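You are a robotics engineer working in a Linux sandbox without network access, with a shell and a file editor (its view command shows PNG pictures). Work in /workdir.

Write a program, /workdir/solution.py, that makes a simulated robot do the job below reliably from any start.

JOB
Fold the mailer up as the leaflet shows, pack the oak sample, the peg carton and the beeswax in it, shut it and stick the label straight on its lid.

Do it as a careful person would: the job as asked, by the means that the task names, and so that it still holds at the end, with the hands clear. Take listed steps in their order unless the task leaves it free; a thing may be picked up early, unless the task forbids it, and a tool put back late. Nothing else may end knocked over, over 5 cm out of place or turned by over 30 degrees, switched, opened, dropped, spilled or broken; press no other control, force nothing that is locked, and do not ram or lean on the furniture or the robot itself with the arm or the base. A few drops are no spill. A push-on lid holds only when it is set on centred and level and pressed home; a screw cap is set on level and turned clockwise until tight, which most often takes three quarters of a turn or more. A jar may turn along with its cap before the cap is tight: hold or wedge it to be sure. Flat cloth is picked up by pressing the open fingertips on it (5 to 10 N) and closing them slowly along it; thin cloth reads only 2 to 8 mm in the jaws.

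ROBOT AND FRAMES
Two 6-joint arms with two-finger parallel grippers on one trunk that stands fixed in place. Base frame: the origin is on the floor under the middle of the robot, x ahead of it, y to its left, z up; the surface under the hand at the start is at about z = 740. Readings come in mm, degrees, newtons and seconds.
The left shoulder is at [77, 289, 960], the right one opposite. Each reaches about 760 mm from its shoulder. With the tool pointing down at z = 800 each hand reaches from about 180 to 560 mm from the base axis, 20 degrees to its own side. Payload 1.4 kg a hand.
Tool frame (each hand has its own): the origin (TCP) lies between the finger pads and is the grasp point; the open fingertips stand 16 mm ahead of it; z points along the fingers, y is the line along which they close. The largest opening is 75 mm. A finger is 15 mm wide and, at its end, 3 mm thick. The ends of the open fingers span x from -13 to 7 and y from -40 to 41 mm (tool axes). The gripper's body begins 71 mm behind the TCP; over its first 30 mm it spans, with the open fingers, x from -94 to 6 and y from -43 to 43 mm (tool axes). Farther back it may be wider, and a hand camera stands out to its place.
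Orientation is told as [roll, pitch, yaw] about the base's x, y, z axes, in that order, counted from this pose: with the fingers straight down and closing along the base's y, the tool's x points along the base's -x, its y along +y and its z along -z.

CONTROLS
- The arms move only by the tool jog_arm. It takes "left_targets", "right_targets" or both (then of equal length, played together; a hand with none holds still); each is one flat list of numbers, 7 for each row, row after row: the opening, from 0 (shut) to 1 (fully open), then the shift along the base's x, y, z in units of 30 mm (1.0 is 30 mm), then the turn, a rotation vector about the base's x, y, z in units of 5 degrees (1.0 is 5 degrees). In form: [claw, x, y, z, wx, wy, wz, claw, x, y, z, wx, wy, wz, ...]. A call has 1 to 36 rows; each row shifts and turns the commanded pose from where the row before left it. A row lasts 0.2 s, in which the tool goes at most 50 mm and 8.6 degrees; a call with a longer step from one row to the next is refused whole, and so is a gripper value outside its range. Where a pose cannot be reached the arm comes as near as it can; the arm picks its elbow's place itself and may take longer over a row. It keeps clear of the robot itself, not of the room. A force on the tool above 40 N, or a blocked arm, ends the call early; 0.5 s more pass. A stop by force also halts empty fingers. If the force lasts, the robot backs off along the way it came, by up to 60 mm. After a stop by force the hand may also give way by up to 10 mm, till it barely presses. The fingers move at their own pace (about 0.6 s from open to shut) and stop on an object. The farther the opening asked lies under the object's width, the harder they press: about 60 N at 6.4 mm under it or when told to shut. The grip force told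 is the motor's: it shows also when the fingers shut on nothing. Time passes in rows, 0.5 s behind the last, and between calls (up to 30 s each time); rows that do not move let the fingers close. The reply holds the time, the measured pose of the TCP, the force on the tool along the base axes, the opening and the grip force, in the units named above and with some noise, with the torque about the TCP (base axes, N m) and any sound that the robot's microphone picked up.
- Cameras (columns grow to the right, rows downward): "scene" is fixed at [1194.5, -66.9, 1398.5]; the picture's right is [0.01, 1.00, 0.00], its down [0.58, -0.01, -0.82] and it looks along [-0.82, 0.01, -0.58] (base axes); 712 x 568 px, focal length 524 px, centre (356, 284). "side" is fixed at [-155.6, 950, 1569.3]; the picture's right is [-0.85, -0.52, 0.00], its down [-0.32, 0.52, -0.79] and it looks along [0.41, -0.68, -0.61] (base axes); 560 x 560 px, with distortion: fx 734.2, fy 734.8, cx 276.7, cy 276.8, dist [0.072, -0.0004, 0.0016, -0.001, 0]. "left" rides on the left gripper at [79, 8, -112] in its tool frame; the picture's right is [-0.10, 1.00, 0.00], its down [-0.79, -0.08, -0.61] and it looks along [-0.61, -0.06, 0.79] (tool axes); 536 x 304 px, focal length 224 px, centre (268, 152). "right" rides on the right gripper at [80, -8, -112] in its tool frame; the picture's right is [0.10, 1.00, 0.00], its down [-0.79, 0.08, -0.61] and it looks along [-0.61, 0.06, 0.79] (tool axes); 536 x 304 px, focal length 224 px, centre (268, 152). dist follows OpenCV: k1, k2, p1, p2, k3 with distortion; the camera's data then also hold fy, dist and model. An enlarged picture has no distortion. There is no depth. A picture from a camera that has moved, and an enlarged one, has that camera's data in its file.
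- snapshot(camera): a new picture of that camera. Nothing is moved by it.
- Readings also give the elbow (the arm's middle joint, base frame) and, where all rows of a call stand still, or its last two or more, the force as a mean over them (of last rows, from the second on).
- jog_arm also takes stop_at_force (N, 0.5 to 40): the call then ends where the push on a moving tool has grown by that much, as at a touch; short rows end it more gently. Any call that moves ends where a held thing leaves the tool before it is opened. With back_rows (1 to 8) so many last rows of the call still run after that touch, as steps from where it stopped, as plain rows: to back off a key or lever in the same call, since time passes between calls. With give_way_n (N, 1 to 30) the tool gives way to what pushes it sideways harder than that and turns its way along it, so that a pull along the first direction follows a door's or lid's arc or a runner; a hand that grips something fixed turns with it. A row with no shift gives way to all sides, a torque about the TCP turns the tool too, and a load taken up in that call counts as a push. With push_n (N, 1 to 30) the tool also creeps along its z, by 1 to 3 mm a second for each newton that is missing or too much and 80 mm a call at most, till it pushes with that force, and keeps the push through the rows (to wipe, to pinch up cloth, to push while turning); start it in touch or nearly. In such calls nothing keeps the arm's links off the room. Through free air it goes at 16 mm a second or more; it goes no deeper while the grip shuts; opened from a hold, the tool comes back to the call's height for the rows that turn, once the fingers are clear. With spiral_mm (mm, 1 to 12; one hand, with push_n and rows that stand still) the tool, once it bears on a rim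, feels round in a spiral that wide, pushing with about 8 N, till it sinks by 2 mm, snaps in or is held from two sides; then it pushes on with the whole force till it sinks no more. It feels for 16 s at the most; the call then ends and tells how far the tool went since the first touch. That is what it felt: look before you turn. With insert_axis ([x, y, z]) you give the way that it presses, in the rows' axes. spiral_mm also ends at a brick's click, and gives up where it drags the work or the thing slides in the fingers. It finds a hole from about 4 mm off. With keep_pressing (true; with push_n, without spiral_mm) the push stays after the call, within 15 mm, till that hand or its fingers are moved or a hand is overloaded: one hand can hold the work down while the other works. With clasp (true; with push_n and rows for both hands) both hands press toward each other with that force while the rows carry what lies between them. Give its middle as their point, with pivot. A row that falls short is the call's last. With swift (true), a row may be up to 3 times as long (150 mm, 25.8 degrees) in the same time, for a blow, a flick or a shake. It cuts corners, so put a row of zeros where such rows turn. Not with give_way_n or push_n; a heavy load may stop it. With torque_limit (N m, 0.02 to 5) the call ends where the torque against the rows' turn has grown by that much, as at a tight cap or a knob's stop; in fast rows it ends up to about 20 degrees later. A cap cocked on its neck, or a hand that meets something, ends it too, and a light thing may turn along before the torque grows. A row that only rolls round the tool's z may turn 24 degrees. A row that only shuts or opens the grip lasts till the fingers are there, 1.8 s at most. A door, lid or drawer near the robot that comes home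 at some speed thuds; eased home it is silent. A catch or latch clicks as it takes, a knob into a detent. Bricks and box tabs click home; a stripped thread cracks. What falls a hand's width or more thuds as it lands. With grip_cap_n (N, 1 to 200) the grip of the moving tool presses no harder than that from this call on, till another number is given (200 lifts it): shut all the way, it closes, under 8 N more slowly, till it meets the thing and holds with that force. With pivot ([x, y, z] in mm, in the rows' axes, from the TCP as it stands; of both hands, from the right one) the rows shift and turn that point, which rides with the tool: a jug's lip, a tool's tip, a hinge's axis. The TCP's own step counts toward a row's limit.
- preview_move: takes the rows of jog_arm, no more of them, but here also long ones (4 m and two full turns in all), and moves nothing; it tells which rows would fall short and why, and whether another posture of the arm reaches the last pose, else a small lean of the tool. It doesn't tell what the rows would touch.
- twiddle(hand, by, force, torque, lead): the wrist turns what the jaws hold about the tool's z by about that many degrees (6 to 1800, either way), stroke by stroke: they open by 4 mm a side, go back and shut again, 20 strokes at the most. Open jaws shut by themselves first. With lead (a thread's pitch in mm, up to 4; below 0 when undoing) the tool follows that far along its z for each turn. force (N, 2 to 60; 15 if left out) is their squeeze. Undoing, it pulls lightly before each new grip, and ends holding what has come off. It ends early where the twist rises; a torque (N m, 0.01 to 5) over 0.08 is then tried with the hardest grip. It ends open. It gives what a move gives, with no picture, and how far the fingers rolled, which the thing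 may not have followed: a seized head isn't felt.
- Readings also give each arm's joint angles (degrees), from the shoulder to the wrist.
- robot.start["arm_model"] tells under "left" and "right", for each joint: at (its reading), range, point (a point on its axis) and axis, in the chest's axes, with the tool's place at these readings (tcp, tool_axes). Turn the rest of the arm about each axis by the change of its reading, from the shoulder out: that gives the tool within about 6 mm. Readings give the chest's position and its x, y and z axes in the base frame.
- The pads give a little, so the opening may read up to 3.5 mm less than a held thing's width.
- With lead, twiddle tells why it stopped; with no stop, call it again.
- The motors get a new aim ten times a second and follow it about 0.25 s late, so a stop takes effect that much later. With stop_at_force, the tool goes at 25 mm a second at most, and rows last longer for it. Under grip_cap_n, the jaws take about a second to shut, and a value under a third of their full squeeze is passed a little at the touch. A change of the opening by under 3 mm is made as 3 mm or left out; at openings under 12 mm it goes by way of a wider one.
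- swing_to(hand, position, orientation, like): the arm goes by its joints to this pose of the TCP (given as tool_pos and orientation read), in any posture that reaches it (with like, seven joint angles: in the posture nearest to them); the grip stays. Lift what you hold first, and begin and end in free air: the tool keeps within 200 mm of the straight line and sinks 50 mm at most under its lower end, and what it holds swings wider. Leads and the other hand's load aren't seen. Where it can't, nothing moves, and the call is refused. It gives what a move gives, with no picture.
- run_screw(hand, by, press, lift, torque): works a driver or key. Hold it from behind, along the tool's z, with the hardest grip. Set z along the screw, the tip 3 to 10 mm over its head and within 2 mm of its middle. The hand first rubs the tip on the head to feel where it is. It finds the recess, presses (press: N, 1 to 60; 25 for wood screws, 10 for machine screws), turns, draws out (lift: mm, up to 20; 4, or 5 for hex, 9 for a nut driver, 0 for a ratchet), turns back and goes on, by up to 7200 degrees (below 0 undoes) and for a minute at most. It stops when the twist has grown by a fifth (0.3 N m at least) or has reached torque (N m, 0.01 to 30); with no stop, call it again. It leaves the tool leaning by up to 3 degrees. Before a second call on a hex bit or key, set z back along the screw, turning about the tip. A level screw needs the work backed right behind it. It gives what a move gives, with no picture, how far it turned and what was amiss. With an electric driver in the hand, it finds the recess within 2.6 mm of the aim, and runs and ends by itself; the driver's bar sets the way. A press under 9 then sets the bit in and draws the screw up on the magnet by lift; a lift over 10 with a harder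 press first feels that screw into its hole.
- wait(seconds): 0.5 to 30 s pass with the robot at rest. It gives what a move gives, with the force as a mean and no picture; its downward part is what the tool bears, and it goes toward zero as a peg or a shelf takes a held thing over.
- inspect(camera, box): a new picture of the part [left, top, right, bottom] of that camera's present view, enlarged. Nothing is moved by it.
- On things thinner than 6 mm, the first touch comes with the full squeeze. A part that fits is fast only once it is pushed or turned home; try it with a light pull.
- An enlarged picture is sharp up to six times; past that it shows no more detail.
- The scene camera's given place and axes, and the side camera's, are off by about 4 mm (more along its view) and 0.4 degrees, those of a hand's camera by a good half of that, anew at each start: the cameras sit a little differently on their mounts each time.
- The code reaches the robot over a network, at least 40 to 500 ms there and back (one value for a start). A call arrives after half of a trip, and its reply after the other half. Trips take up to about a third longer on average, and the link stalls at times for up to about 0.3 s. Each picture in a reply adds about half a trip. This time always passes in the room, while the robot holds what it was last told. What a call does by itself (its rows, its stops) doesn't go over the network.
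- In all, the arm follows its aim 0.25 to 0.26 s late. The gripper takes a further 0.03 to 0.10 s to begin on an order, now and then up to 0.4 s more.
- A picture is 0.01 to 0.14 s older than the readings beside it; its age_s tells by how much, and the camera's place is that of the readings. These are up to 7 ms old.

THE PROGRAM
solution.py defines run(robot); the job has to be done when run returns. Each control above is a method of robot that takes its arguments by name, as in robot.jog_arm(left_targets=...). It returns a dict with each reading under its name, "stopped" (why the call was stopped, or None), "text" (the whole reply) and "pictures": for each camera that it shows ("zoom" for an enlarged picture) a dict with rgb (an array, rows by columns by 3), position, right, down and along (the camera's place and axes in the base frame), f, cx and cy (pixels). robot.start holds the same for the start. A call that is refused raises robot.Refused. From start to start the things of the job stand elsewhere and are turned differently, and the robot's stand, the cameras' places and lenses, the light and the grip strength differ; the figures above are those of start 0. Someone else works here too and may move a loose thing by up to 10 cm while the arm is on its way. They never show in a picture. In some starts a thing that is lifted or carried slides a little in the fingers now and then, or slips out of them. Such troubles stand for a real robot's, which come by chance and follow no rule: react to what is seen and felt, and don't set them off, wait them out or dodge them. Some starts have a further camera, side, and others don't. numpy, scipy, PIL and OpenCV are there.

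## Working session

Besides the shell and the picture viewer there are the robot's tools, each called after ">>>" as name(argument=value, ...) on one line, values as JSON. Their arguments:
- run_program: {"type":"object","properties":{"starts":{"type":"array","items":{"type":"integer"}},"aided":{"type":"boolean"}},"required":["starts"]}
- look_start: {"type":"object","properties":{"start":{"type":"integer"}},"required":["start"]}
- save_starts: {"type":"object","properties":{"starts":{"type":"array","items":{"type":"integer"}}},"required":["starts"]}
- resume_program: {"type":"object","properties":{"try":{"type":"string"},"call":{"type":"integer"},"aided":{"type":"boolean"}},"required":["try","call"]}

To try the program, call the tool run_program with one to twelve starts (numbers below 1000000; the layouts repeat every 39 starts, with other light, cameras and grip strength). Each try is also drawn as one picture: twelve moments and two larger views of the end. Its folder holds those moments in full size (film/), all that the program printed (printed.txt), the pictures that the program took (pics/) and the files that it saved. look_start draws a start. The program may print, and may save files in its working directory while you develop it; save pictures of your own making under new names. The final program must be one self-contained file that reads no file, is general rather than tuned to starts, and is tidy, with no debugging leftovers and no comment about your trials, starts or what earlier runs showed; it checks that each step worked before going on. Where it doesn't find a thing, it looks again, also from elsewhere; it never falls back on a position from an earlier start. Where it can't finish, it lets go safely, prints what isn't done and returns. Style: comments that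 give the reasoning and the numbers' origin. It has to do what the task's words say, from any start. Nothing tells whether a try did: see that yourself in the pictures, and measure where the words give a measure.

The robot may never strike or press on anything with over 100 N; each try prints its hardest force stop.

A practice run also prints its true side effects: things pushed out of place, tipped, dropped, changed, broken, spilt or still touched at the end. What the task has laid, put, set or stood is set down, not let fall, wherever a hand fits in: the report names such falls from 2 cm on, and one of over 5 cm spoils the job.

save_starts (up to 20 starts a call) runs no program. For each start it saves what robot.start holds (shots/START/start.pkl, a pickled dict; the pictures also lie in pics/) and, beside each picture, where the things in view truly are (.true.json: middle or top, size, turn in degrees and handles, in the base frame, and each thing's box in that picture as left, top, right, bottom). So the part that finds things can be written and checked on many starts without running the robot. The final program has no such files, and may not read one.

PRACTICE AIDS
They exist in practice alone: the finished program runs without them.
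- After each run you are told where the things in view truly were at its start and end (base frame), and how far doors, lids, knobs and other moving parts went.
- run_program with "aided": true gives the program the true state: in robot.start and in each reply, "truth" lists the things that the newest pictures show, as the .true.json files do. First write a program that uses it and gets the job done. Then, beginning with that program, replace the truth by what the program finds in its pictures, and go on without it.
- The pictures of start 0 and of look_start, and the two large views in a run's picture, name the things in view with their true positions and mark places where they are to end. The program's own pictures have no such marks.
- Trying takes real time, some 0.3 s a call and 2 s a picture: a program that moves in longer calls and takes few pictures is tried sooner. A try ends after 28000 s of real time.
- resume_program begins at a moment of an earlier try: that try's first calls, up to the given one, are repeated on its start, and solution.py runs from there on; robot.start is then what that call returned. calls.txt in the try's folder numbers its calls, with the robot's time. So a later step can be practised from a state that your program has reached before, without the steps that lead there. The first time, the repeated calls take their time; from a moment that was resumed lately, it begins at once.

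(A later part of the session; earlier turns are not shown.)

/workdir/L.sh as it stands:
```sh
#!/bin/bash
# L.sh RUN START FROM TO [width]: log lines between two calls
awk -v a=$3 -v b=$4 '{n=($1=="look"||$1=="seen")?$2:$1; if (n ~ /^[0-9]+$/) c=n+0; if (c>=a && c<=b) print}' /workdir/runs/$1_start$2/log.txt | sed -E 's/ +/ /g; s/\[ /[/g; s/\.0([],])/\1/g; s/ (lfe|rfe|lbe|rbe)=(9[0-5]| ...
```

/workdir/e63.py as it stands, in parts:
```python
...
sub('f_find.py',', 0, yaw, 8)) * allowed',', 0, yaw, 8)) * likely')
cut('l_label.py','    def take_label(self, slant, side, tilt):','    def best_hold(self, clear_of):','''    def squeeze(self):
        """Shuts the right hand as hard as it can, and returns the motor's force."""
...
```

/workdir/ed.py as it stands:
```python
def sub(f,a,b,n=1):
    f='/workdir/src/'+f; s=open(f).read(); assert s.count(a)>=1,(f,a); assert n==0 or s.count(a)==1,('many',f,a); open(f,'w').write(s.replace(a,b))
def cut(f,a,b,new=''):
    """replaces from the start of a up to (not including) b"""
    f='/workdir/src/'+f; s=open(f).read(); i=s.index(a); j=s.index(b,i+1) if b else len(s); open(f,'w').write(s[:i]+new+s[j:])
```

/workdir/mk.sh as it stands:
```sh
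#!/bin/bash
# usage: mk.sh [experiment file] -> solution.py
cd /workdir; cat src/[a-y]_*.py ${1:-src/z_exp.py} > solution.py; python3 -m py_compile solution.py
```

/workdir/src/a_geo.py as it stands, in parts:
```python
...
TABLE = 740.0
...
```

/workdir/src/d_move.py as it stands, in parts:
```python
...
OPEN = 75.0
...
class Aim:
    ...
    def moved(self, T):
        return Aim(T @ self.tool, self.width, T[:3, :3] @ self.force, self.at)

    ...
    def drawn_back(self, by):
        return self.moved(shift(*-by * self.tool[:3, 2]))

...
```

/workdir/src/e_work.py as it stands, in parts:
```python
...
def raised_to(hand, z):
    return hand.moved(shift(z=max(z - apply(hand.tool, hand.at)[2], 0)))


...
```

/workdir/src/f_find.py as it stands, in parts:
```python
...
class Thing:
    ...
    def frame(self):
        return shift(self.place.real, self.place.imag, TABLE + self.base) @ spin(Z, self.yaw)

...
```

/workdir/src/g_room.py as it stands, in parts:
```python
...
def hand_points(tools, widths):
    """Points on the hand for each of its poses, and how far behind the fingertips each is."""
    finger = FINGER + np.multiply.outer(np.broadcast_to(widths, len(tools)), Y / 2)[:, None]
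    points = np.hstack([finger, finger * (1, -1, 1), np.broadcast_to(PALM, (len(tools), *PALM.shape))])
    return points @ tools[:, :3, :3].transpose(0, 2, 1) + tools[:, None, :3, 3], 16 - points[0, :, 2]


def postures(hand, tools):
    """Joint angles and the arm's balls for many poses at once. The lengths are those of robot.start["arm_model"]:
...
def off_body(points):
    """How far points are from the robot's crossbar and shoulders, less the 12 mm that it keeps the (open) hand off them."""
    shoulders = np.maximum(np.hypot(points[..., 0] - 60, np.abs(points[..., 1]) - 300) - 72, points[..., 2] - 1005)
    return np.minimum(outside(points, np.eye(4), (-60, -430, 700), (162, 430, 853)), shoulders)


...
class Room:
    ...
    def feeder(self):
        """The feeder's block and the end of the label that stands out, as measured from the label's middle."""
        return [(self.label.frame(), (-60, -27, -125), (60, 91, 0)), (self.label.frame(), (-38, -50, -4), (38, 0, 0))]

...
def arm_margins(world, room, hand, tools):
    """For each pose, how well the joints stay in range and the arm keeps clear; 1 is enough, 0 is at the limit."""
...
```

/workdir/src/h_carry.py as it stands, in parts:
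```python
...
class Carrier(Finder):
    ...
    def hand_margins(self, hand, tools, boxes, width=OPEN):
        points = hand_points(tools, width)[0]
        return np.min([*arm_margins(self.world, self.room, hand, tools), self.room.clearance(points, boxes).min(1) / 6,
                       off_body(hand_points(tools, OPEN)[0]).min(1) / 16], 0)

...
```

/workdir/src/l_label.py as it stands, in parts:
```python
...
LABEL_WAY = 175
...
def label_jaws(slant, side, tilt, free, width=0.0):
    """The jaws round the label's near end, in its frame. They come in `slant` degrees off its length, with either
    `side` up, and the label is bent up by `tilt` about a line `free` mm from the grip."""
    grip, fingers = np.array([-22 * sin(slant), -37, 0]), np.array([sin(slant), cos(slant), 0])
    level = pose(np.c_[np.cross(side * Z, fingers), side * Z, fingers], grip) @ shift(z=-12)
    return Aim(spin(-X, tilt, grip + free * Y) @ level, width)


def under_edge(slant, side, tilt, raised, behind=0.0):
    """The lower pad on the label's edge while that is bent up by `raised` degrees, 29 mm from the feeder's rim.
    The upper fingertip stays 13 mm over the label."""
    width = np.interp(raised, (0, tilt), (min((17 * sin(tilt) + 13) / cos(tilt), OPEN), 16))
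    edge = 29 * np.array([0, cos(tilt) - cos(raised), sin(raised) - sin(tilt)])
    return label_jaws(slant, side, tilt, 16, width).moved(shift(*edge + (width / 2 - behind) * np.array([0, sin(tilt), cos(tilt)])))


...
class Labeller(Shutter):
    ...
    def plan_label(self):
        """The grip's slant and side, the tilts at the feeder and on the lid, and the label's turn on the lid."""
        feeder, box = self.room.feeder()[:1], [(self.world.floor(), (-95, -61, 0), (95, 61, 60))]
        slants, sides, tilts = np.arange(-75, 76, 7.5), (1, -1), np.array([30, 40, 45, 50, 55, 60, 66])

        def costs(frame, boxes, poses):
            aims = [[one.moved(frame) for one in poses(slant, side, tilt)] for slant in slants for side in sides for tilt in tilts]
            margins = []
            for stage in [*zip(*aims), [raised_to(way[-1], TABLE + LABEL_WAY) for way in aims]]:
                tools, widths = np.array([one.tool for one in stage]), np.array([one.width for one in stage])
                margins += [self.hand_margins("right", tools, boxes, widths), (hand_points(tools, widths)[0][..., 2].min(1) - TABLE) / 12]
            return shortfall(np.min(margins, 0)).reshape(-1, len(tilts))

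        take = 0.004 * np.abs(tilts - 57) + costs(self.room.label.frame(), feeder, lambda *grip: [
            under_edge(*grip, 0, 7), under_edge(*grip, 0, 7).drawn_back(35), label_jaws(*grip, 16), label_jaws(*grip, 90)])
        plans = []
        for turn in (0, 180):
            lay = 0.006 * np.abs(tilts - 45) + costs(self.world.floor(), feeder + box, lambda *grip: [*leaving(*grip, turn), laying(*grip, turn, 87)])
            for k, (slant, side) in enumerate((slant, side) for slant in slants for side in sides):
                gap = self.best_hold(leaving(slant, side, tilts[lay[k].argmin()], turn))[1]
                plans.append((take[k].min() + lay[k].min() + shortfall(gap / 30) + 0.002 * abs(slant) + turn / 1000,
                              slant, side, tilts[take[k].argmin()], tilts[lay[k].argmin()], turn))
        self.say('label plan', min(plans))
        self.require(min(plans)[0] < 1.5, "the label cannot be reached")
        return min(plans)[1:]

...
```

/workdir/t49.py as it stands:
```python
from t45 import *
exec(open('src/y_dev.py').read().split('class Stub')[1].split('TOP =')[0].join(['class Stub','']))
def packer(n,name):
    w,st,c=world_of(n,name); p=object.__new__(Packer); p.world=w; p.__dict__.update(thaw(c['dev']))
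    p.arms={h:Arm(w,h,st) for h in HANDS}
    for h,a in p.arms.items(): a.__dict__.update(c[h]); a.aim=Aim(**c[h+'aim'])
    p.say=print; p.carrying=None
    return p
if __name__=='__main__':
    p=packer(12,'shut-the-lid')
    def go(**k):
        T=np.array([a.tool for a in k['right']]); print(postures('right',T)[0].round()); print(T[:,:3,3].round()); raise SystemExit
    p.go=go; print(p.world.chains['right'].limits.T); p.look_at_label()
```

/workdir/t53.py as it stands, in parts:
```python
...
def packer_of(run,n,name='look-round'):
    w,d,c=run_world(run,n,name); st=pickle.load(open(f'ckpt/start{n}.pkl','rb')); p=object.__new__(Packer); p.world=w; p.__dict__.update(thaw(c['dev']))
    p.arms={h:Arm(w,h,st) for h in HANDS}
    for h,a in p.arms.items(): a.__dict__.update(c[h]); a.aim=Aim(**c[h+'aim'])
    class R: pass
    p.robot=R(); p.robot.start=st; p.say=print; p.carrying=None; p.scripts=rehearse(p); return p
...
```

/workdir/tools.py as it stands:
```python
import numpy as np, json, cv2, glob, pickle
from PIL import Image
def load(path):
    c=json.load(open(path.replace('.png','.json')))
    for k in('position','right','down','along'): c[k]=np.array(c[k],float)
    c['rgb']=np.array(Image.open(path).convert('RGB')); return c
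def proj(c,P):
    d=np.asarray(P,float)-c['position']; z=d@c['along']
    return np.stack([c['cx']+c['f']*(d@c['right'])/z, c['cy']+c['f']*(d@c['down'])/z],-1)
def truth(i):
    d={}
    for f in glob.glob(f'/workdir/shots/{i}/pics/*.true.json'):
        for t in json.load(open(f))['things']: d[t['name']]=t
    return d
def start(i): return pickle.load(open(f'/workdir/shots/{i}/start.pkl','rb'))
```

```bash
cd /workdir; cat src/h_carry.py | sed -n 1,136p; ./L.sh 073 120 480 520 200 | awk '!(/look/ && p==$2) {print} {p=$2}' | head -24
```

```text
# ---------------------------------------------------------------- carrying the goods

# The lean toward the camera lifts the fingers' wide blades over the box's wall; the grip may be off the middle.
GRIP_SHAPES = np.array([(lean, along) for lean in (10, 18, 26, 34) for along in (-14, 0, 14)])
GRIPS = [touch((along, 0, 4), -Z, 0, (lean, 0), OPEN) for lean, along in GRIP_SHAPES]
# Enough for 60 g at a friction of 0.3 with a wide margin, and too little to dent a carton.
LIGHT_GRIP = 12


def shortfall(margins):
    return np.maximum(1 - margins, 0) ** 2


class Carrier(Finder):
    """The goods stand on the left, so the left hand carries them."""

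    def hand_margins(self, hand, tools, boxes, width=OPEN):
        points = hand_points(tools, width)[0]
        return np.min([*arm_margins(self.world, self.room, hand, tools), self.room.clearance(points, boxes).min(1) / 6,
                       off_body(hand_points(tools, OPEN)[0]).min(1) / 16], 0)

    def card_boxes(self):
        """The panels that stand up, made thick toward their outer faces."""
        return [(frame, (*PANELS[name][3].min(0)[:2], -20), (*PANELS[name][3].max(0)[:2], 9 if "outer" in name else CARD))
                for name, frame in self.world.frames().items()
                if name.split()[-1] in ("front", "back", "lid", "tuck", "wing", "outer", "ear") and frame[2, 2] < 0.9]

    def obstacles(self, good):
        room = self.room
        return room.feeder() + self.card_boxes() + room.boxes([other for other in room.goods if other is not good])

    def grip_costs(self, good, frames, width, above):
        """For each frame and grip, how short of room the arm is down there and at the pose `above` it."""
        tools = [(np.array(frames)[:, None] @ np.array([lift(grip).tool for grip in GRIPS])).reshape(-1, 4, 4)
                 for lift in (lambda grip: grip, above)]
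        margins = np.minimum(*(self.hand_margins("left", part, self.obstacles(good), width) for part in tools))
        # A nearly straight elbow (at 14 degrees) lets the hand stray by 20 mm; more lean spares it.
        straight = ramp(postures("left", tools[0])[0][:, 2], 55, 30)
        return (shortfall(margins) + 0.25 * straight).reshape(len(frames), -1)

    def plan_carry(self, good, frame, targets, prices):
        """The cost of the best way to take a good from a frame to one of the targets (frames whose x points to the
        hand's camera); the grip, in the good's frame; and the frame that the good ends in."""
        turns = np.array([spin(Z, turn) for turn in range(0, 360, 20 if good.corner else 180)])
        take = self.grip_costs(good, frame @ turns, OPEN, lambda grip: grip.drawn_back(100))
        put = self.grip_costs(good, targets, good.size[1] + 7, lambda grip: grip.moved(shift(z=80))) + np.reshape(prices, (-1, 1))
        lean, along = GRIP_SHAPES.T
        costs = take.min(0) + put.min(0) + 0.002 * np.abs(lean - 16) + np.abs(along) * (9 if good.corner else 0.004)
        k = costs.argmin()
        turn = turns[take[:, k].argmin()]
        return costs[k] - np.min(prices), GRIPS[k].moved(turn), targets[put[:, k].argmin()] @ inverse(turn)

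    def look_for(self, good):
        """Tells whether the left hand sees the good where it was; if it doesn't see it at all, both search for it."""
        place, yaw = good.place, good.yaw
        if not self.spot(good, self.toned([self.steady_view("left")]), 170):
            self.search_for(good)
            return False
        return abs(good.place - place) < 20 and abs(good.yaw - yaw) < 15

    def come_over(self, good, targets, prices):
        """Takes the open hand to just above the good, looking again on the way. Returns the plan that still holds."""
        for _ in range(6):
            cost, grip, target = self.plan_carry(good, good.frame(), targets, prices)
            if cost > 0.7:
                self.push_free(good, targets[:12], prices[:12])
                continue
            self.travel("left", grip.drawn_back(100).moved(good.frame()), 100)
            if self.look_for(good):
                self.go(left=[grip.drawn_back(50).moved(good.frame())])
                if self.look_for(good):
                    return grip, target
        raise Hindered(f"the {good.name} cannot be reached")

    def push_free(self, good, targets, prices):
        """Pushes a good that is too far, too near or too hemmed in for a grip by 80 mm, with the shut fingertips."""
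        boxes, choices = self.obstacles(good), []
        for way in heading(np.arange(0, 360, 30)):
            line, track = good.place - way * np.arange(80), good.place + way * np.linspace(20, 90, 5)
            behind = line[good.beyond(line, good.place, good.yaw) < 18][-1]
            hooks = [touch(solid(behind, TABLE + 3), -Z, camera, solid(lean * way, 0))
                     for lean in (0, 18, 36) for camera in range(0, 360, 30)]
            costs = shortfall(np.min([self.hand_margins("left", np.array([pose_of(hook).tool for hook in hooks]), boxes, 0)
                                      for pose_of in (lambda hook: hook, lambda hook: hook.drawn_back(45),
                                                      lambda hook: hook.moved(shift(*solid(98 * way, 0))))], 0))
            costs += np.repeat((0, 0.05, 0.15), 12)
            room = min(self.room.clearance(solid(track, TABLE + 8), boxes).min(), -self.room.off_table(track).max() - 30)
            then = self.plan_carry(good, shift(*solid(80 * way, 0)) @ good.frame(), targets, prices)[0]
            choices.append((costs.min() + shortfall(room / 60) + np.sqrt(then) / 3, way, hooks[costs.argmin()], costs.min()))
        _, way, hook, cost = min(choices, key=lambda choice: choice[0])
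        self.require(cost < 1, f"no finger fits behind the {good.name}")
        end = hook.moved(shift(*solid(98 * way, 0)))
        self.travel("left", hook.drawn_back(45), 100)
        self.go(left=[hook], within=3, speed=80)
        self.push(60, 1, left=[end.but(force=solid(1.5 * way, 0))]); self.show("pushed free", "left")
        self.go(left=[end.moved(shift(*solid(-12 * way, 12))), end.moved(shift(*solid(-12 * way, 60)))])
        good.place += 80 * way

    def carry(self, good, targets, prices, height, by=NOTHING):
        """Takes a good to the best of the targets and sets it down. On the way its bottom is so high, and it comes
        straight in from the offset `by`."""
        arm = self.arms["left"]
        self.stand_by("right")
        grip, target = self.come_over(good, targets, prices)
        around, down = grip.moved(good.frame()), grip.but(0).moved(target)
        self.go(left=[around], within=2, speed=90)
        self.push(rest=7, grip_cap_n=LIGHT_GRIP, left=[around.but(0)]); self.show("gripped", "left")
        self.require(-5 < arm.width - good.size[1] < 3, f"the {good.name} is not in the jaws")
        self.carrying = good
        over = down.moved(shift(z=TABLE + height - target[2, 3]))
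        self.go(left=self.route("left", over.moved(shift(*by)), height) + [over], speed=130, within=2)
        self.require(arm.width > good.size[1] - 6, f"the {good.name} has slipped from the jaws")
        self.push(70, left=[down.moved(shift(z=6))])
        self.push(25, 1, left=[down.but(force=-2.5 * Z)]); self.show("set", "left")
        self.carrying = None
        good.place, good.yaw, good.base = flat(target[:3, 3]), bearing(flat(target[:3, 0])), target[2, 3] - TABLE
        free = down.but(good.size[1] + 7)
        self.push(left=[down])
        self.push(rest=4, grip_cap_n=200, left=[free])
        self.go(left=[over.but(free.width).moved(shift(z=15))], speed=110)

    def depots(self, good, busy):
        """Places on the table for a good that is in the way, and what speaks against each."""
        room = self.room
        places, yaws = (part.ravel() for part in np.meshgrid(grid(400 + 330j, 200, 280, 20), (90, 135, 180)))
        corners = places + heading(yaws) * np.array([[1], [-1]]) * (good.size[0] - good.size[1]) / 2
        others = [other.beyond(corners, other.place, other.yaw) for other in room.goods if other is not good]
        wood = Plan(cv2.blur(np.maximum(room.wood, room.blank), (5, 5)) < 0.6)
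        # These are distances from the good's middle line; half of its width is 26 mm.
        prices = (shortfall((busy(corners).min(0) - 26) / 30) + shortfall((np.min(others, (0, 1)) - 26) / 35)
                  + shortfall((-room.off_table(corners).max(0) - 26) / 60) + shortfall((room.off_rest(corners).min(0) - 26) / 50)
                  + 0.2 * shortfall(np.maximum(wood(corners).min(0), 0) / 26) + np.abs(places - good.place) / 2000)
        best = np.argsort(prices + shortfall((480 - np.abs(places - flat(self.arms["left"].chain.points[0]))) / 20))[:60]
        return [shift(place.real, place.imag, TABLE) @ spin(Z, yaw) for place, yaw in zip(places[best], yaws[best])], prices[best]
480 t=872 spread: l [-86 7 67] err[1 4 1] w69.7 g0 F[-3 1 22] M=370,-103,741,-80,0 low=19 bw=87 fw=92
 look 482 206/363 [364. -101.2 -80.5] fr=92 ba=89 li=-31 ro=18 lo=21 | M=370,-103,741,-80,0 low=19 bw=87 fw=92
483 t=874 spread: l [-86 6 67] err[0 3 0] w69.7 g0 F[1 5 20] M=370,-103,741,-80,0 low=19 bw=87 fw=92
 look 485 214/356 [363.6 -101. -80.4] fr=92 ba=89 li=-29 ro=18 lo=21 | M=370,-103,741,-80,0 low=19 bw=87 fw=92
486 t=877 spread: l [-85 7 68] err[1 4 1] w69.7 g0 F[-2 2 20] M=370,-103,741,-80,0 low=19 bw=87 fw=92
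 look 488 212/356 [363.1 -100.7 -80.4] fr=92 ba=89 li=-29 ro=18 lo=21 | M=370,-103,741,-80,0 low=19 bw=87 fw=92
490 t=886 upright: r [94 -11 133] err[-1 1 3] w74.9 g0 F[3 4 0] M=370,-103,741,-80,0 riw=7 rwt=7 low=19 row=83
491 t=889 level: r [36 -17 75] err[1 2 0] w70.9 g0 F[1 0 4] M=370,-103,741,-80,0 rwt=75 riw=17 row=89 low=19 fw=91
492 t=891 45: r [57 -16 40] err[7 3 -1] w50.0 g1 F[-1 -3 4] M=370,-103,741,-80,0 row=88 riw=58 rwt=82 low=19 fw=91
493 t=892 72: r [67 -16 34] err[-2 3 3] w27.4 g0 F[0 -4 3] M=370,-103,741,-80,0 riw=69 row=89 rwt=87 low=19 fw=91
494 t=894 pinched 0: r [85 -17 30] err[-3 2 -1] w19.9 g16 F[1 0 3] M=370,-103,741,-80,0 riw=76 row=89 rwt=89 low=19 fw=91
495 t=897 pinched 13: r [88 -17 31] err[0 2 0] w14.2 g27 F[-6 -1 6] M=370,-103,741,-80,0 riw=106 row=90 rwt=68 low=19
496 t=899 pinched 13: r [90 -17 31] err[1 2 0] w13.7 g55 F[-5 -2 7] M=369,-103,741,-80,0 riw=105 row=90 rwt=70 low=19
 497 ['stopped in row 5 (left hand): the force on the tool passed its limit at 40 N (the readings are from after the stop); the commanded pose is now the measured one', ('stops so far', '1, the hardes
498 t=903 pinched 0: r [92 -17 31] err[3 2 0] w8.6 g48 F[1 3 4] M=370,-105,741,-80,0 riw=103 row=90 rwt=78 low=19 fw=87
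 501 ['heard: click, click', ('heard', 'click, click'), ('stops so far', '1, the hardest at 40 N')]
501 t=908 drawn down: r [92 -18 25] err[4 1 -1] w10.8 g10 F[3 0 16] M=370,-105,741,-80,0 riw=101 row=90 rwt=80 low=19 fw=87
503 t=912 opened: r [91 -18 25] err[2 1 3] w32.5 g0 F[-1 2 0] M=370,-105,741,-80,0 riw=100 row=90 rwt=79 low=19 fw=87
 look 505 122/266 [365.3 -105.3 -80.1] fr=92 ba=89 li=-29 ro=90 rt=90 ri=90 lo=21 | M=370,-105,741,-80,0 rwt=79 low=19 riw=100 row=90
510 t=921 home: r [89 -5 72] err[2 -5 0] w0.0 g37 F[-1 1 15] M=370,-105,741,-80,0 rwt=79 riw=100 row=90 low=19
 look 518 135/287 [364.4 -105.2 -80.3] fr=92 ba=89 li=-29 ro=90 rt=90 ri=90 lo=21 | M=370,-105,741,-80,0 rwt=79 low=19 row=90 riw=100
== raise the walls and roll the right side done at call 519 t=934
way [27. 36.]
```

```bash
cd /workdir; cat > t78.py <<'EOF'
from t53 import *
np.set_printoptions(precision=1,suppress=True,linewidth=200)
p=packer_of('073',120,'shut-the-lid'); p.room.label.place=237.5-309j; print(p.room.label.yaw)
fr=p.room.label.frame(); fd=p.room.feeder()[:1]
rows=[]
for slant in np.arange(-90,91,7.5):
  for side in (1,-1):
    for tilt in (30,40,50,60,66,75,85):
        g=(slant,side,tilt); A=[a.moved(fr) for a in (under_edge(*g,0,7),under_edge(*g,0,7).drawn_back(35),label_jaws(*g,16),label_jaws(*g,90))]; A.append(raised_to(A[-1],TABLE+LABEL_WAY))
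        T=np.array([a.tool for a in A]); W=np.array([a.width for a in A])
        m=p.hand_margins('right',T,fd,W); am=arm_margins(p.world,p.room,'right',T)
        pts=hand_points(T,W)[0]
        rows.append((-m.min(),g,m,am.min(1),off_body(hand_points(T,OPEN)[0]).min(1),postures('right',T)[0][m.argmin()]))
rows.sort(key=lambda r:r[0])
for r in rows[:12]: print(*r[1:])
print(p.world.chains['right'].limits.T)
EOF
export OMP_NUM_THREADS=1; python3 t78.py | sed 's/np.float64//g' | cut -c1-220
```

```text
-65.31277188766339
((-52.5), 1, 66) [0.4 1.3 0.5 0.8 0.3] [0.3 5.1 3.5] [15.1 21.6  7.5 66.3 77.4] [-37.   30.9 109.7  85.7  53.6   0.3]
((-52.5), 1, 60) [0.3 0.9 0.3 0.9 0.3] [0.3 5.1 3.3] [ 7.8 14.9  4.7 57.2 70.1] [-46.4  43.9 116.8  70.3  57.  -12.2]
((-45.0), 1, 66) [0.6 0.9 0.2 1.6 1. ] [1.  5.2 3.3] [ 8.9 13.9  2.6 65.3 71.4] [-45.6  35.1 122.8  63.4  59.4  -2.1]
((-52.5), 1, 50) [0.1 0.5 0.1 1.  0.2] [0.2 5.2 3. ] [ 1.8  7.3  2.  37.9 59.6] [-48.9  48.7 116.4  69.2  53.2 -23.4]
((-37.5), 1, 66) [0.2 0.7 0.1 2.4 1.8] [1.8 5.3 3. ] [ 2.6 10.6  1.6 56.2 56.2] [-46.1  26.8 129.3  56.8  59.6   1.8]
((-52.5), 1, 40) [ 0.   0.3  0.1  0.9 -0.1] [-0.1  5.3  2.8] [ 0.7  5.3  1.8 17.7 48.2] [-47.6  33.2 115.4  89.   46.8 -32.8]
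((-7.5), 1, 75) [-0.1 -0.  -0.   1.8  1.9] [2.7 6.4 0.5] [-2.  -0.4 -0.  54.6 56.1] [-33.   -5.4 152.7  31.1  73.3  31.6]
((-45.0), 1, 60) [ 0.1  0.2 -0.1  1.7  1.1] [1.1 5.2 2.9] [ 1.   3.6 -2.1 56.5 58.5] [-47.7  36.1 123.4  63.3  56.5  -8.4]
((-15.0), 1, 75) [-0.1  0.5  0.3  2.6  2.6] [3.3 6.  1.4] [ 2.2  7.8  4.2 56.1 61.9] [-36.1   4.1 146.8  35.5  69.8  26.1]
((-30.0), 1, 66) [-0.2  0.5 -0.1  2.7  2.5] [2.5 5.5 2.8] [-3.4  7.4 -1.5 43.7 43.7] [-44.3  21.3 136.1  45.9  59.5   8.1]
((-22.5), 1, 75) [-0.3  0.9  0.3  3.3  2.8] [2.8 5.6 2.3] [ 2.6 14.7  5.6 62.9 65.4] [-38.2  13.2 140.5  40.9  67.2  21.2]
((-22.5), 1, 66) [-0.3  0.2 -0.2  2.2  2.2] [3.1 5.8 2. ] [-4.6  3.5 -2.5 35.1 35.1] [-43.9  12.2 143.   39.3  60.7  12.8]
[[-145.5  -85.5   22.   -85.5    4.5 -115.5]
 [ 170.5  115.5  172.5   85.5  175.5  115.5]]
```

```bash
cd /workdir; cat > e1_.py <<'EOF'
from ed import *
sub('l_label.py', 'min(plans)[0] < 1.5', 'min(plans)[0] < 4')
EOF
python3 e1_.py; rm e1_.py; ./mk.sh
```

```text
(no output)
```

>>> resume_program(try="073_start120", call=785, aided=true)

```text
start 120: the program ran to its end; ended at 1527 s after 50 calls; force stops 1, the hardest at 40 N; side effects: care pegs broken; care label is still touched; care pegs was dropped, not set down; peg carton was let fall 7 cm into its place; picture: runs/074_start120/film.png
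truly, at the start (base frame, mm): mailer middle [456.0, -129.0, 741.0], turned -101.0 degrees; oak sample middle [451.0, 205.0, 748.0], turned 13.0 degrees; mailer inside top [460.0, -130.0, 743.0], turned -101.0 degrees; peg carton middle [233.0, 109.0, 748.0], turned -146.0 degrees; beeswax middle [276.0, -62.0, 748.0], turned -104.0 degrees; label middle [242.0, -312.0, 815.0], turned -65.0 degrees; mailer right front ear middle [343.0, -225.0, 741.0], turned to -0.0 degrees (shut 90.0, open 0.0); label feeder middle [272.0, -298.0, 777.0], turned -65.0 degrees; mailer front wall middle [365.0, -111.0, 741.0], turned to 0.0 degrees (shut 90.0, open 0.0); mailer right outer wall middle [431.0, -255.0, 741.0], turned to -0.0 degrees (shut 90.0, open 0.0); mailer left front ear middle [388.0, 3.0, 741.0], turned to -0.0 degrees (shut 90.0, open 0.0); mailer right wall top middle [424.0, -292.0, 741.0], turned to 0.0 degrees (shut 90.0, open 0.0); mailer right inner wall middle [417.0, -328.0, 741.0], turned to 0.0 degrees (shut 90.0, open 0.0); mailer left inner wall middle [496.0, 70.0, 741.0], turned to 0.0 degrees (shut 90.0, open 0.0); mailer left wall top middle [488.0, 34.0, 741.0], turned to 0.0 degrees (shut 90.0, open 0.0); mailer left outer wall middle [481.0, -4.0, 741.0], turned to -0.0 degrees (shut 90.0, open 0.0)
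truly, at the end (base frame, mm): mailer inside top [486.0, 137.0, 743.0], turned -29.0 degrees; beeswax middle [476.0, 119.0, 783.0], turned 31.0 degrees; label middle [433.0, -120.0, 816.0], turned 94.0 degrees; mailer left wall top middle [406.0, 178.0, 810.0], turned to 92.9 degrees (shut 90.0, open 0.0); mailer left lid wing middle [413.0, 169.0, 824.0], turned to 95.2 degrees (shut 90.0, open 0.0); mailer left outer wall middle [403.0, 179.0, 776.0], turned to 89.6 degrees (shut 90.0, open 0.0); mailer left inner wall middle [409.0, 176.0, 776.0], turned to 86.5 degrees (shut 90.0, open 0.0); mailer lid middle [490.0, 143.0, 844.0], turned to 53.2 degrees (shut 90.0, open 0.0); mailer back wall middle [513.0, 184.0, 776.0], turned to 90.9 degrees (shut 90.0, open 0.0); mailer tuck flap middle [455.0, 82.0, 858.0], turned to 74.9 degrees (shut 90.0, open 0.0); label feeder middle [271.0, -298.0, 777.0], turned -65.0 degrees; mailer front wall middle [456.0, 82.0, 776.0], turned to 90.6 degrees (shut 90.0, open 0.0); mailer right front ear middle [547.0, 61.0, 774.0], turned to 89.5 degrees (shut 90.0, open 0.0); mailer right wall top middle [563.0, 89.0, 810.0], turned to 93.8 degrees (shut 90.0, open 0.0); mailer right lid wing middle [585.0, 92.0, 847.0], turned to -8.3 degrees (shut 90.0, open 0.0); mailer right outer wall middle [566.0, 88.0, 776.0], turned to 89.6 degrees (shut 90.0, open 0.0)
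truly, parts that move: mailer right front ear turns from 90 (shut) to 0 (open) degrees: -0 at the start, -0 to 111.6 on the way, 89.5 at the end; mailer front wall turns from 90 (shut) to 0 (open) degrees: 0 at the start, -0.9 to 92.3 on the way, 90.6 at the end; mailer right outer wall turns from 90 (shut) to 0 (open) degrees: -0 at the start, -3.5 to 90.4 on the way, 89.6 at the end; mailer left front ear turns from 90 (shut) to 0 (open) degrees: -0 at the start, -0 to 111.1 on the way, 89.5 at the end; mailer right wall top turns from 90 (shut) to 0 (open) degrees: 0 at the start, -0.7 to 93.8 on the way, 93.8 at the end; mailer right inner wall turns from 90 (shut) to 0 (open) degrees: 0 at the start, -0.4 to 105.7 on the way, 85.6 at the end; mailer left inner wall turns from 90 (shut) to 0 (open) degrees: 0 at the start, -0.8 to 109.3 on the way, 86.5 at the end; mailer left wall top turns from 90 (shut) to 0 (open) degrees: 0 at the start, -1.2 to 97.5 on the way, 92.9 at the end
```

```bash
cd /workdir; ./L.sh 074 120 785 1900 260 | sed -E 's/ (ba|fr|ro|rt|ri|lo|lt|row|rwt|riw|low|lwt|liw|bw|fw)=(8[89]|9[0-2])//g' | head -40; ./L.sh 073 120 599 660 200 | sed -E 's/ (ba|fr|ro|rt|ri|lo|lt|row|rwt|riw|low|lwt|liw|bw|fw)=(8[89]|9[0-2])//g' | head -40
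```

```text
 look 788 35/551 [385.8 6.1 -89.2] li=89 tu=90 rw=92 li=90 lw=95 | M=395,25,741,-82,0 lwt=93 llw=95 rlw=-8 liw=86 rwt=93
 look 788 124/583 [390.7 22.6 -82.4] li=89 tu=90 rw=92 li=90 lw=95 | M=395,25,741,-82,0 lwt=93 llw=95 rlw=-8 liw=86 rwt=93
 look 788 127/581 [390.7 22.5 -82.6] li=89 tu=90 rw=92 li=90 lw=95 | M=395,25,741,-82,0 lwt=93 llw=95 rlw=-8 liw=86 rwt=93
 look 788 127/582 [390.7 22.6 -82.5] li=89 tu=90 rw=92 li=90 lw=95 | M=395,25,741,-82,0 lwt=93 llw=95 rlw=-8 liw=86 rwt=93
 seen 793 label 0.80 237-309j 115 err -5.5 2.8 0.2 z=815 tilt=0
label plan (np.float64(0.9643959687614359), np.float64(-37.5), 1, np.int64(66), np.int64(45), 0)
797 t=1448 label pinched: r [327 -213 89] err[-1 5 2] w0.2 g54 F[-1 0 4] M=395,25,741,-82,0 lwt=93 llw=95 liw=86 rlw=-8 rwt=93
798 t=1452 label peeled: r [316 -175 175] err[2 1 0] w0.2 g54 F[1 -1 -1] M=395,25,741,-82,0 lwt=93 llw=95 liw=86 rlw=-8 rwt=93
empty 36.5
 look 803 44/663 [392.4 22.7 -83.2] li=89 tu=90 rw=92 li=90 lw=95 | M=392,78,741,-86,0 rlw=-8 tf=78 li=47 riw=86 llw=95 lwt=93
 look 803 83/656 [387.7 64.3 -86.4] li=89 tu=90 rw=92 li=90 lw=95 | M=392,78,741,-86,0 rlw=-8 tf=78 li=47 riw=86 llw=95 lwt=93
 look 803 234/682 [386.9 75.9 -86.1] li=89 tu=90 rw=92 li=90 lw=95 | M=392,78,741,-86,0 rlw=-8 tf=78 li=47 riw=86 llw=95 lwt=93
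807 t=1468 label over: r [31 -9 145] err[0 0 0] w0.4 g54 F[1 2 1] M=393,124,741,-90,0 rlw=-8 tf=78 li=48 riw=86 llw=95 lwt=93
808 t=1469 label laid: r [31 -9 130] err[0 2 3] w0.4 g54 F[-1 1 3] M=393,124,741,-90,0 rlw=-5 li=55 tf=78 riw=86 lwt=93 llw=95
809 t=1472 label laid: r [23 -23 103] err[-8 7 23] w0.4 g54 F[3 1 7] M=393,126,742,-90,0 rlw=-21 riw=85 li=83 tf=67 lwt=93 llw=95
812 t=1478 holds: l [-90 28 75] err[-1 1 2] w0.0 g38 F[-3 -1 20] M=394,126,741,-89,0 rlw=-24 lwt=93 li=86 llw=95 riw=85 tf=50
814 t=1481 label left: r [32 -66 80] err[0 0 1] w14.2 g0 F[0 4 -4] M=394,126,741,-89,0 lwt=93 li=87 llw=95 rlw=-25 riw=85 tf=47
828 t=1507 holds: l [-89 -4 72] err[-1 -4 -1] w0.0 g42 F[-4 -3 18] M=486,149,741,-37,0 tf=75 lwt=93 llw=95 li=82 riw=86 rlw=-23
830 t=1517 wiped: r [54 -43 77] err[2 0 -5] w0.4 g53 F[1 -2 0] M=486,149,742,-37,0 lwt=93 llw=95 tf=75 li=82 riw=86 rlw=-23
 look 835 1/572 [386.9 75.5 -86.1] li=89 tu=90 rw=92 li=90 lw=95 | lwt=93 llw=95 liw=86 li=53 tf=75 rwt=94 rlw=-8
 look 835 38/476 [428.6 107. -90.9] li=89 tu=90 rw=92 li=90 lw=95 | lwt=93 llw=95 liw=86 li=53 tf=75 rwt=94 rlw=-8
 look 835 40/642 [443. 116.6 -112.2] li=89 tu=90 rw=92 li=90 lw=95 | lwt=93 llw=95 liw=86 li=53 tf=75 rwt=94 rlw=-8
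 look 835 46/570 [447.6 112.8 -75.3] li=89 tu=90 rw=92 li=90 lw=95 | lwt=93 llw=95 liw=86 li=53 tf=75 rwt=94 rlw=-8
FAILED stick the label the mailer does not look as it should
END 835 1525.7 cpu 12 wall 321 MB 144
== pack the oak sample done at call 599 t=1084
 look 602 137/433 [388.9 1.5 -90.2] li=-29 li=90 | M=396,3,741,-90,0 rwt=79 riw=100
 seen 606 peg carton 0.87 353+331j -0 err -7.8 -1.3 -0.0 z=748 tilt=0
 seen 609 peg carton 0.82 352+331j -0 err -9.0 -1.3 -0.2 z=748 tilt=0
611 t=1104 gripped: l [-328 -33 7] err[1 5 1] w49.2 g9 F[-1 -1 0] M=396,3,741,-90,0 rwt=79
 612 ['stopped in row 6 (left hand): the held thing left the tool; the commanded pose is now the measured one', ('stops so far', '1, the hardest at 40 N'), ('stopped in row 6 (left hand)', 'the held t
TROUBLE pack the peg carton stopped in row 6 (left hand): the held thing left the tool; the commanded pose is now the measured one
 look 620 103/362 [389.3 2. -90.3] li=-29 li=90 | M=396,3,741,-90,0 rwt=79 riw=100
 seen 622 peg carton 0.00 352-5j 167 err -2.3 -333.7 -12.4 z=748 tilt=0
 seen 635 peg carton 0.79 353+329j -2 err -1.4 0.5 -1.0 z=748 tilt=0
 look 638 119/417 [388.7 2.1 -90.1] li=-29 li=90 | M=396,3,741,-90,0 rwt=79 riw=100
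 seen 642 peg carton 0.85 346+328j -2 err -7.5 -1.0 -0.9 z=748 tilt=0
 seen 645 peg carton 0.85 346+328j -2 err -7.9 -1.1 -0.9 z=748 tilt=0
647 t=1156 gripped: l [-325 -40 6] err[1 3 0] w49.2 g8 F[0 -2 -1] M=396,3,741,-90,0 rwt=79
651 t=1167 set: l [-3 -4 24] err[-3 -4 -2] w49.2 g9 F[-1 -1 6] M=396,3,741,-90,0 riw=100 rwt=79
 seen 656 peg carton 0.79 385+7j 91 err -5.4 3.0 -0.0 z=767 tilt=0
== pack the peg carton done at call 657 t=1174
 look 660 125/438 [388.7 2. -90.2] li=-29 li=90 | M=396,3,741,-90,0 rwt=79 riw=100
```

View /workdir/runs/074_start120/film.png

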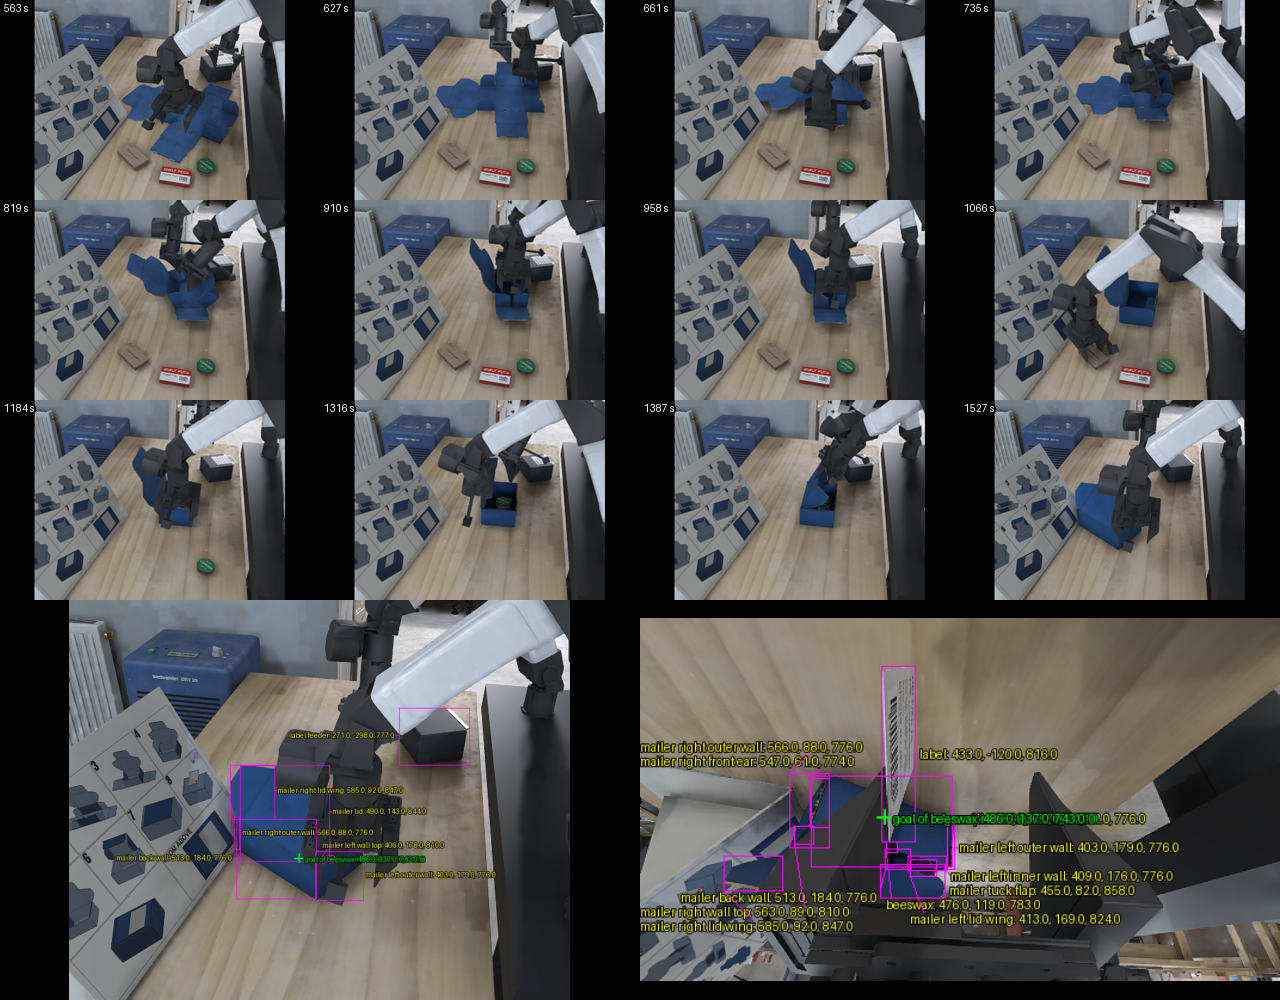

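```bash
cd /workdir; export OMP_NUM_THREADS=1; ./mk.sh && V=9 python3 fake.py 9 | cut -c1-160 | grep -E "TROUBLE|END|Err|FAIL"; rm -rf bak/src_075; cp -r src bak/src_075
```

```text
END 536 930.4000000000001 cpu 30 wall 30 MB 472 < 
```

>>> run_program(starts=[129,130,131,132,133,134,135,136,137,138,139,140], aided=true)

```text
start 129: the program ran to its end; ended at 1351 s after 826 calls; force stops 0; side effects: none; picture: runs/075_start129/film.png
truly, at the start (base frame, mm): mailer middle [261.0, -35.0, 741.0], turned -93.0 degrees; oak sample middle [339.0, 271.0, 748.0], turned 152.0 degrees; mailer inside top [265.0, -35.0, 743.0], turned -93.0 degrees; peg carton middle [481.0, 137.0, 748.0], turned 4.0 degrees; beeswax middle [463.0, 258.0, 748.0], turned 60.0 degrees; label middle [379.0, -460.0, 815.0], turned -84.0 degrees; mailer right back ear middle [346.0, -157.0, 741.0], turned to 0.0 degrees (shut 90.0, open 0.0); mailer right outer wall middle [254.0, -163.0, 741.0], turned to -0.0 degrees (shut 90.0, open 0.0); mailer right wall top middle [251.0, -201.0, 741.0], turned to 0.0 degrees (shut 90.0, open 0.0); mailer right inner wall middle [249.0, -238.0, 741.0], turned to 0.0 degrees (shut 90.0, open 0.0); mailer back wall middle [355.0, -41.0, 741.0], turned to -0.0 degrees (shut 90.0, open 0.0); mailer right front ear middle [162.0, -146.0, 741.0], turned to -0.0 degrees (shut 90.0, open 0.0); mailer right lid wing middle [440.0, -153.0, 741.0], turned to 0.0 degrees (shut 90.0, open 0.0); mailer front wall middle [168.0, -30.0, 741.0], turned to 0.0 degrees (shut 90.0, open 0.0); mailer lid middle [446.0, -46.0, 741.0], turned to -0.0 degrees (shut 90.0, open 0.0); mailer left back ear middle [360.0, 76.0, 741.0], turned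 to 0.0 degrees (shut 90.0, open 0.0)
truly, at the end (base frame, mm): label middle [386.0, -16.0, 810.0], turned -91.0 degrees; mailer left wall top middle [394.0, 94.0, 810.0], turned to 93.0 degrees (shut 90.0, open 0.0); mailer right wall top middle [390.0, -86.0, 811.0], turned to 82.3 degrees (shut 90.0, open 0.0); mailer left outer wall middle [394.0, 97.0, 776.0], turned to 89.6 degrees (shut 90.0, open 0.0); mailer left inner wall middle [394.0, 90.0, 776.0], turned to 86.4 degrees (shut 90.0, open 0.0); mailer right outer wall middle [390.0, -90.0, 776.0], turned to 89.6 degrees (shut 90.0, open 0.0); mailer left lid wing middle [395.0, 84.0, 783.0], turned to 94.7 degrees (shut 90.0, open 0.0); mailer right inner wall middle [390.0, -83.0, 777.0], turned to 97.0 degrees (shut 90.0, open 0.0); mailer right lid wing middle [391.0, -77.0, 783.0], turned to 93.0 degrees (shut 90.0, open 0.0); mailer lid middle [392.0, 4.0, 808.0], turned to 91.1 degrees (shut 90.0, open 0.0); mailer front wall middle [332.0, 5.0, 776.0], turned to 89.3 degrees (shut 90.0, open 0.0); mailer back wall middle [450.0, 2.0, 776.0], turned to 91.1 degrees (shut 90.0, open 0.0); label feeder middle [412.0, -457.0, 777.0], turned -84.0 degrees; mailer leaflet middle [654.0, 252.0, 873.0], turned -93.0 degrees
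truly, parts that move: mailer right back ear turns from 90 (shut) to 0 (open) degrees: 0 at the start, 0 to 172 on the way, 89.5 at the end; mailer right outer wall turns from 90 (shut) to 0 (open) degrees: -0 at the start, -3.9 to 90.4 on the way, 89.6 at the end; mailer right wall top turns from 90 (shut) to 0 (open) degrees: 0 at the start, -0.7 to 96.6 on the way, 82.3 at the end; mailer right inner wall turns from 90 (shut) to 0 (open) degrees: 0 at the start, -0.4 to 104.1 on the way, 97 at the end; mailer back wall turns from 90 (shut) to 0 (open) degrees: -0 at the start, -0.4 to 92.3 on the way, 91.1 at the end; mailer right front ear turns from 90 (shut) to 0 (open) degrees: -0 at the start, -0 to 172 on the way, 90.8 at the end; mailer right lid wing turns from 90 (shut) to 0 (open) degrees: 0 at the start, 0 to 172 on the way, 93 at the end; mailer front wall turns from 90 (shut) to 0 (open) degrees: 0 at the start, -0.9 to 92.3 on the way, 89.3 at the end

start 130: the program ran to its end; ended at 1088 s after 731 calls; force stops 0; side effects: none; picture: runs/075_start130/film.png
truly, at the start (base frame, mm): mailer middle [428.0, -89.0, 741.0], turned -120.0 degrees; oak sample middle [493.0, 318.0, 748.0], turned 53.0 degrees; mailer inside top [432.0, -91.0, 743.0], turned -120.0 degrees; peg carton middle [447.0, 157.0, 748.0], turned -123.0 degrees; beeswax middle [322.0, 268.0, 748.0], turned 103.0 degrees; label middle [386.0, -508.0, 815.0], turned -81.0 degrees; mailer right front ear middle [290.0, -143.0, 741.0], turned to -0.0 degrees (shut 90.0, open 0.0); mailer right outer wall middle [364.0, -200.0, 741.0], turned to -0.0 degrees (shut 90.0, open 0.0); mailer right wall top middle [345.0, -232.0, 741.0], turned to 0.0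 degrees (shut 90.0, open 0.0); mailer right inner wall middle [326.0, -265.0, 741.0], turned to 0.0 degrees (shut 90.0, open 0.0); mailer left front ear middle [407.0, 58.0, 741.0], turned to -0.0 degrees (shut 90.0, open 0.0); mailer front wall middle [348.0, -42.0, 741.0], turned to 0.0 degrees (shut 90.0, open 0.0); mailer right back ear middle [449.0, -236.0, 741.0], turned to 0.0 degrees (shut 90.0, open 0.0); mailer left outer wall middle [492.0, 22.0, 741.0], turned to -0.0 degrees (shut 90.0, open 0.0); mailer back wall middle [509.0, -136.0, 741.0], turned to -0.0 degrees (shut 90.0, open 0.0); mailer left wall top middle [512.0, 54.0, 741.0], turned to 0.0 degrees (shut 90.0, open 0.0)
truly, at the end (base frame, mm): mailer middle [456.0, -117.0, 741.0], turned -92.0 degrees; oak sample middle [446.0, -104.0, 751.0], turned -93.0 degrees; peg carton middle [445.0, -113.0, 767.0], turned 88.0 degrees; beeswax middle [446.0, -101.0, 783.0], turned 110.0 degrees; label middle [386.0, -508.0, 815.0], turned -81.0 degrees; mailer left wall top middle [459.0, -27.0, 811.0], turned to 89.0 degrees (shut 90.0, open 0.0); mailer right wall top middle [452.0, -207.0, 810.0], turned to 91.1 degrees (shut 90.0, open 0.0); mailer left lid wing middle [455.0, -36.0, 823.0], turned to 92.2 degrees (shut 90.0, open 0.0); mailer right lid wing middle [450.0, -197.0, 823.0], turned to 93.6 degrees (shut 90.0, open 0.0); mailer left outer wall middle [459.0, -23.0, 776.0], turned to 89.6 degrees (shut 90.0, open 0.0); mailer right outer wall middle [452.0, -210.0, 776.0], turned to 89.6 degrees (shut 90.0, open 0.0); mailer right inner wall middle [453.0, -203.0, 776.0], turned to 88.4 degrees (shut 90.0, open 0.0); label feeder middle [418.0, -503.0, 777.0], turned -81.0 degrees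; mailer lid middle [467.0, -117.0, 844.0], turned to 54.6 degrees (shut 90.0, open 0.0); mailer tuck flap middle [391.0, -114.0, 868.0], turned to 51.7 degrees (shut 90.0, open 0.0); mailer front wall middle [397.0, -115.0, 776.0], turned to 90.6 degrees (shut 90.0, open 0.0)
truly, parts that move: mailer right front ear turns from 90 (shut) to 0 (open) degrees: -0 at the start, -0 to 172 on the way, 89.5 at the end; mailer right outer wall turns from 90 (shut) to 0 (open) degrees: -0 at the start, -5.3 to 90.4 on the way, 89.6 at the end; mailer right wall top turns from 90 (shut) to 0 (open) degrees: 0 at the start, -1.3 to 98.3 on the way, 91.1 at the end; mailer right inner wall turns from 90 (shut) to 0 (open) degrees: 0 at the start, -1.1 to 104.5 on the way, 88.4 at the end; mailer left front ear turns from 90 (shut) to 0 (open) degrees: -0 at the start, -0 to 172 on the way, 89.5 at the end; mailer front wall turns from 90 (shut) to 0 (open) degrees: 0 at the start, -2.3 to 92.3 on the way, 90.6 at the end; mailer right back ear turns from 90 (shut) to 0 (open) degrees: 0 at the start, 0 to 172 on the way, 89.5 at the end; mailer left outer wall turns from 90 (shut) to 0 (open) degrees: -0 at the start, -5.6 to 90.4 on the way, 89.6 at the end

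start 131: the program ran to its end; ended at 1063 s after 699 calls; force stops 0; side effects: none; picture: runs/075_start131/film.png
truly, at the start (base frame, mm): mailer middle [433.0, 96.0, 741.0], turned -151.0 degrees; oak sample middle [646.0, 362.0, 748.0], turned 124.0 degrees; mailer inside top [435.0, 92.0, 743.0], turned -151.0 degrees; peg carton middle [445.0, 480.0, 748.0], turned 18.0 degrees; beeswax middle [354.0, 279.0, 748.0], turned 148.0 degrees; label middle [488.0, -312.0, 815.0], turned -98.0 degrees; mailer right inner wall middle [256.0, -3.0, 741.0], turned to -0.0 degrees (shut 90.0, open 0.0); mailer right wall top middle [288.0, 15.0, 741.0], turned to -0.0 degrees (shut 90.0, open 0.0); mailer right outer wall middle [321.0, 34.0, 741.0], turned to -0.0 degrees (shut 90.0, open 0.0); mailer right back ear middle [376.0, -41.0, 741.0], turned to 0.0 degrees (shut 90.0, open 0.0); mailer front wall middle [388.0, 177.0, 741.0], turned to 0.0 degrees (shut 90.0, open 0.0); mailer right front ear middle [287.0, 120.0, 741.0], turned to -0.0 degrees (shut 90.0, open 0.0); mailer left front ear middle [491.0, 233.0, 741.0], turned to -0.0 degrees (shut 90.0, open 0.0); mailer right lid wing middle [429.0, -119.0, 741.0], turned to 0.0 degrees (shut 90.0, open 0.0); mailer back wall middle [479.0, 14.0, 741.0], turned to -0.0 degrees (shut 90.0, open 0.0); mailer lid middle [523.0, -66.0, 741.0], turned to -0.0 degrees (shut 90.0, open 0.0)
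truly, at the end (base frame, mm): mailer middle [389.0, 5.0, 741.0], turned -92.0 degrees; label middle [391.0, -20.0, 810.0], turned -92.0 degrees; mailer right wall top middle [387.0, -85.0, 811.0], turned to 78.7 degrees (shut 90.0, open 0.0); mailer left wall top middle [392.0, 95.0, 811.0], turned to 81.6 degrees (shut 90.0, open 0.0); mailer right outer wall middle [387.0, -89.0, 776.0], turned to 89.7 degrees (shut 90.0, open 0.0); mailer left outer wall middle [392.0, 98.0, 776.0], turned to 89.7 degrees (shut 90.0, open 0.0); mailer right inner wall middle [387.0, -82.0, 778.0], turned to 100.5 degrees (shut 90.0, open 0.0); mailer left inner wall middle [392.0, 91.0, 778.0], turned to 97.8 degrees (shut 90.0, open 0.0); mailer left lid wing middle [393.0, 85.0, 783.0], turned to 93.8 degrees (shut 90.0, open 0.0); label feeder middle [521.0, -317.0, 777.0], turned -98.0 degrees; mailer lid middle [390.0, 5.0, 808.0], turned to 91.1 degrees (shut 90.0, open 0.0); mailer tuck flap middle [333.0, 6.0, 775.0], turned to 88.5 degrees (shut 90.0, open 0.0); mailer front wall middle [330.0, 6.0, 776.0], turned to 89.3 degrees (shut 90.0, open 0.0); mailer back wall middle [448.0, 3.0, 776.0], turned to 91.1 degrees (shut 90.0, open 0.0); mailer leaflet middle [811.0, 359.0, 873.0], turned -90.0 degrees
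truly, parts that move: mailer right inner wall turns from 90 (shut) to 0 (open) degrees: -0 at the start, -0.7 to 108.3 on the way, 100.5 at the end; mailer right wall top turns from 90 (shut) to 0 (open) degrees: -0 at the start, -1 to 84.9 on the way, 78.7 at the end; mailer right outer wall turns from 90 (shut) to 0 (open) degrees: -0 at the start, -4 to 90.4 on the way, 89.7 at the end; mailer right back ear turns from 90 (shut) to 0 (open) degrees: 0 at the start, 0 to 172 on the way, 89.5 at the end; mailer front wall turns from 90 (shut) to 0 (open) degrees: 0 at the start, -0.7 to 92.3 on the way, 89.3 at the end; mailer right front ear turns from 90 (shut) to 0 (open) degrees: -0 at the start, -0 to 172 on the way, 89.5 at the end; mailer left front ear turns from 90 (shut) to 0 (open) degrees: -0 at the start, -0 to 172 on the way, 89.5 at the end; mailer right lid wing turns from 90 (shut) to 0 (open) degrees: 0 at the start, 0 to 172 on the way, 92.7 at the end

start 132: the program ran to its end; ended at 1091 s after 678 calls; force stops 1, the hardest at 40 N; side effects: none; picture: runs/075_start132/film.png
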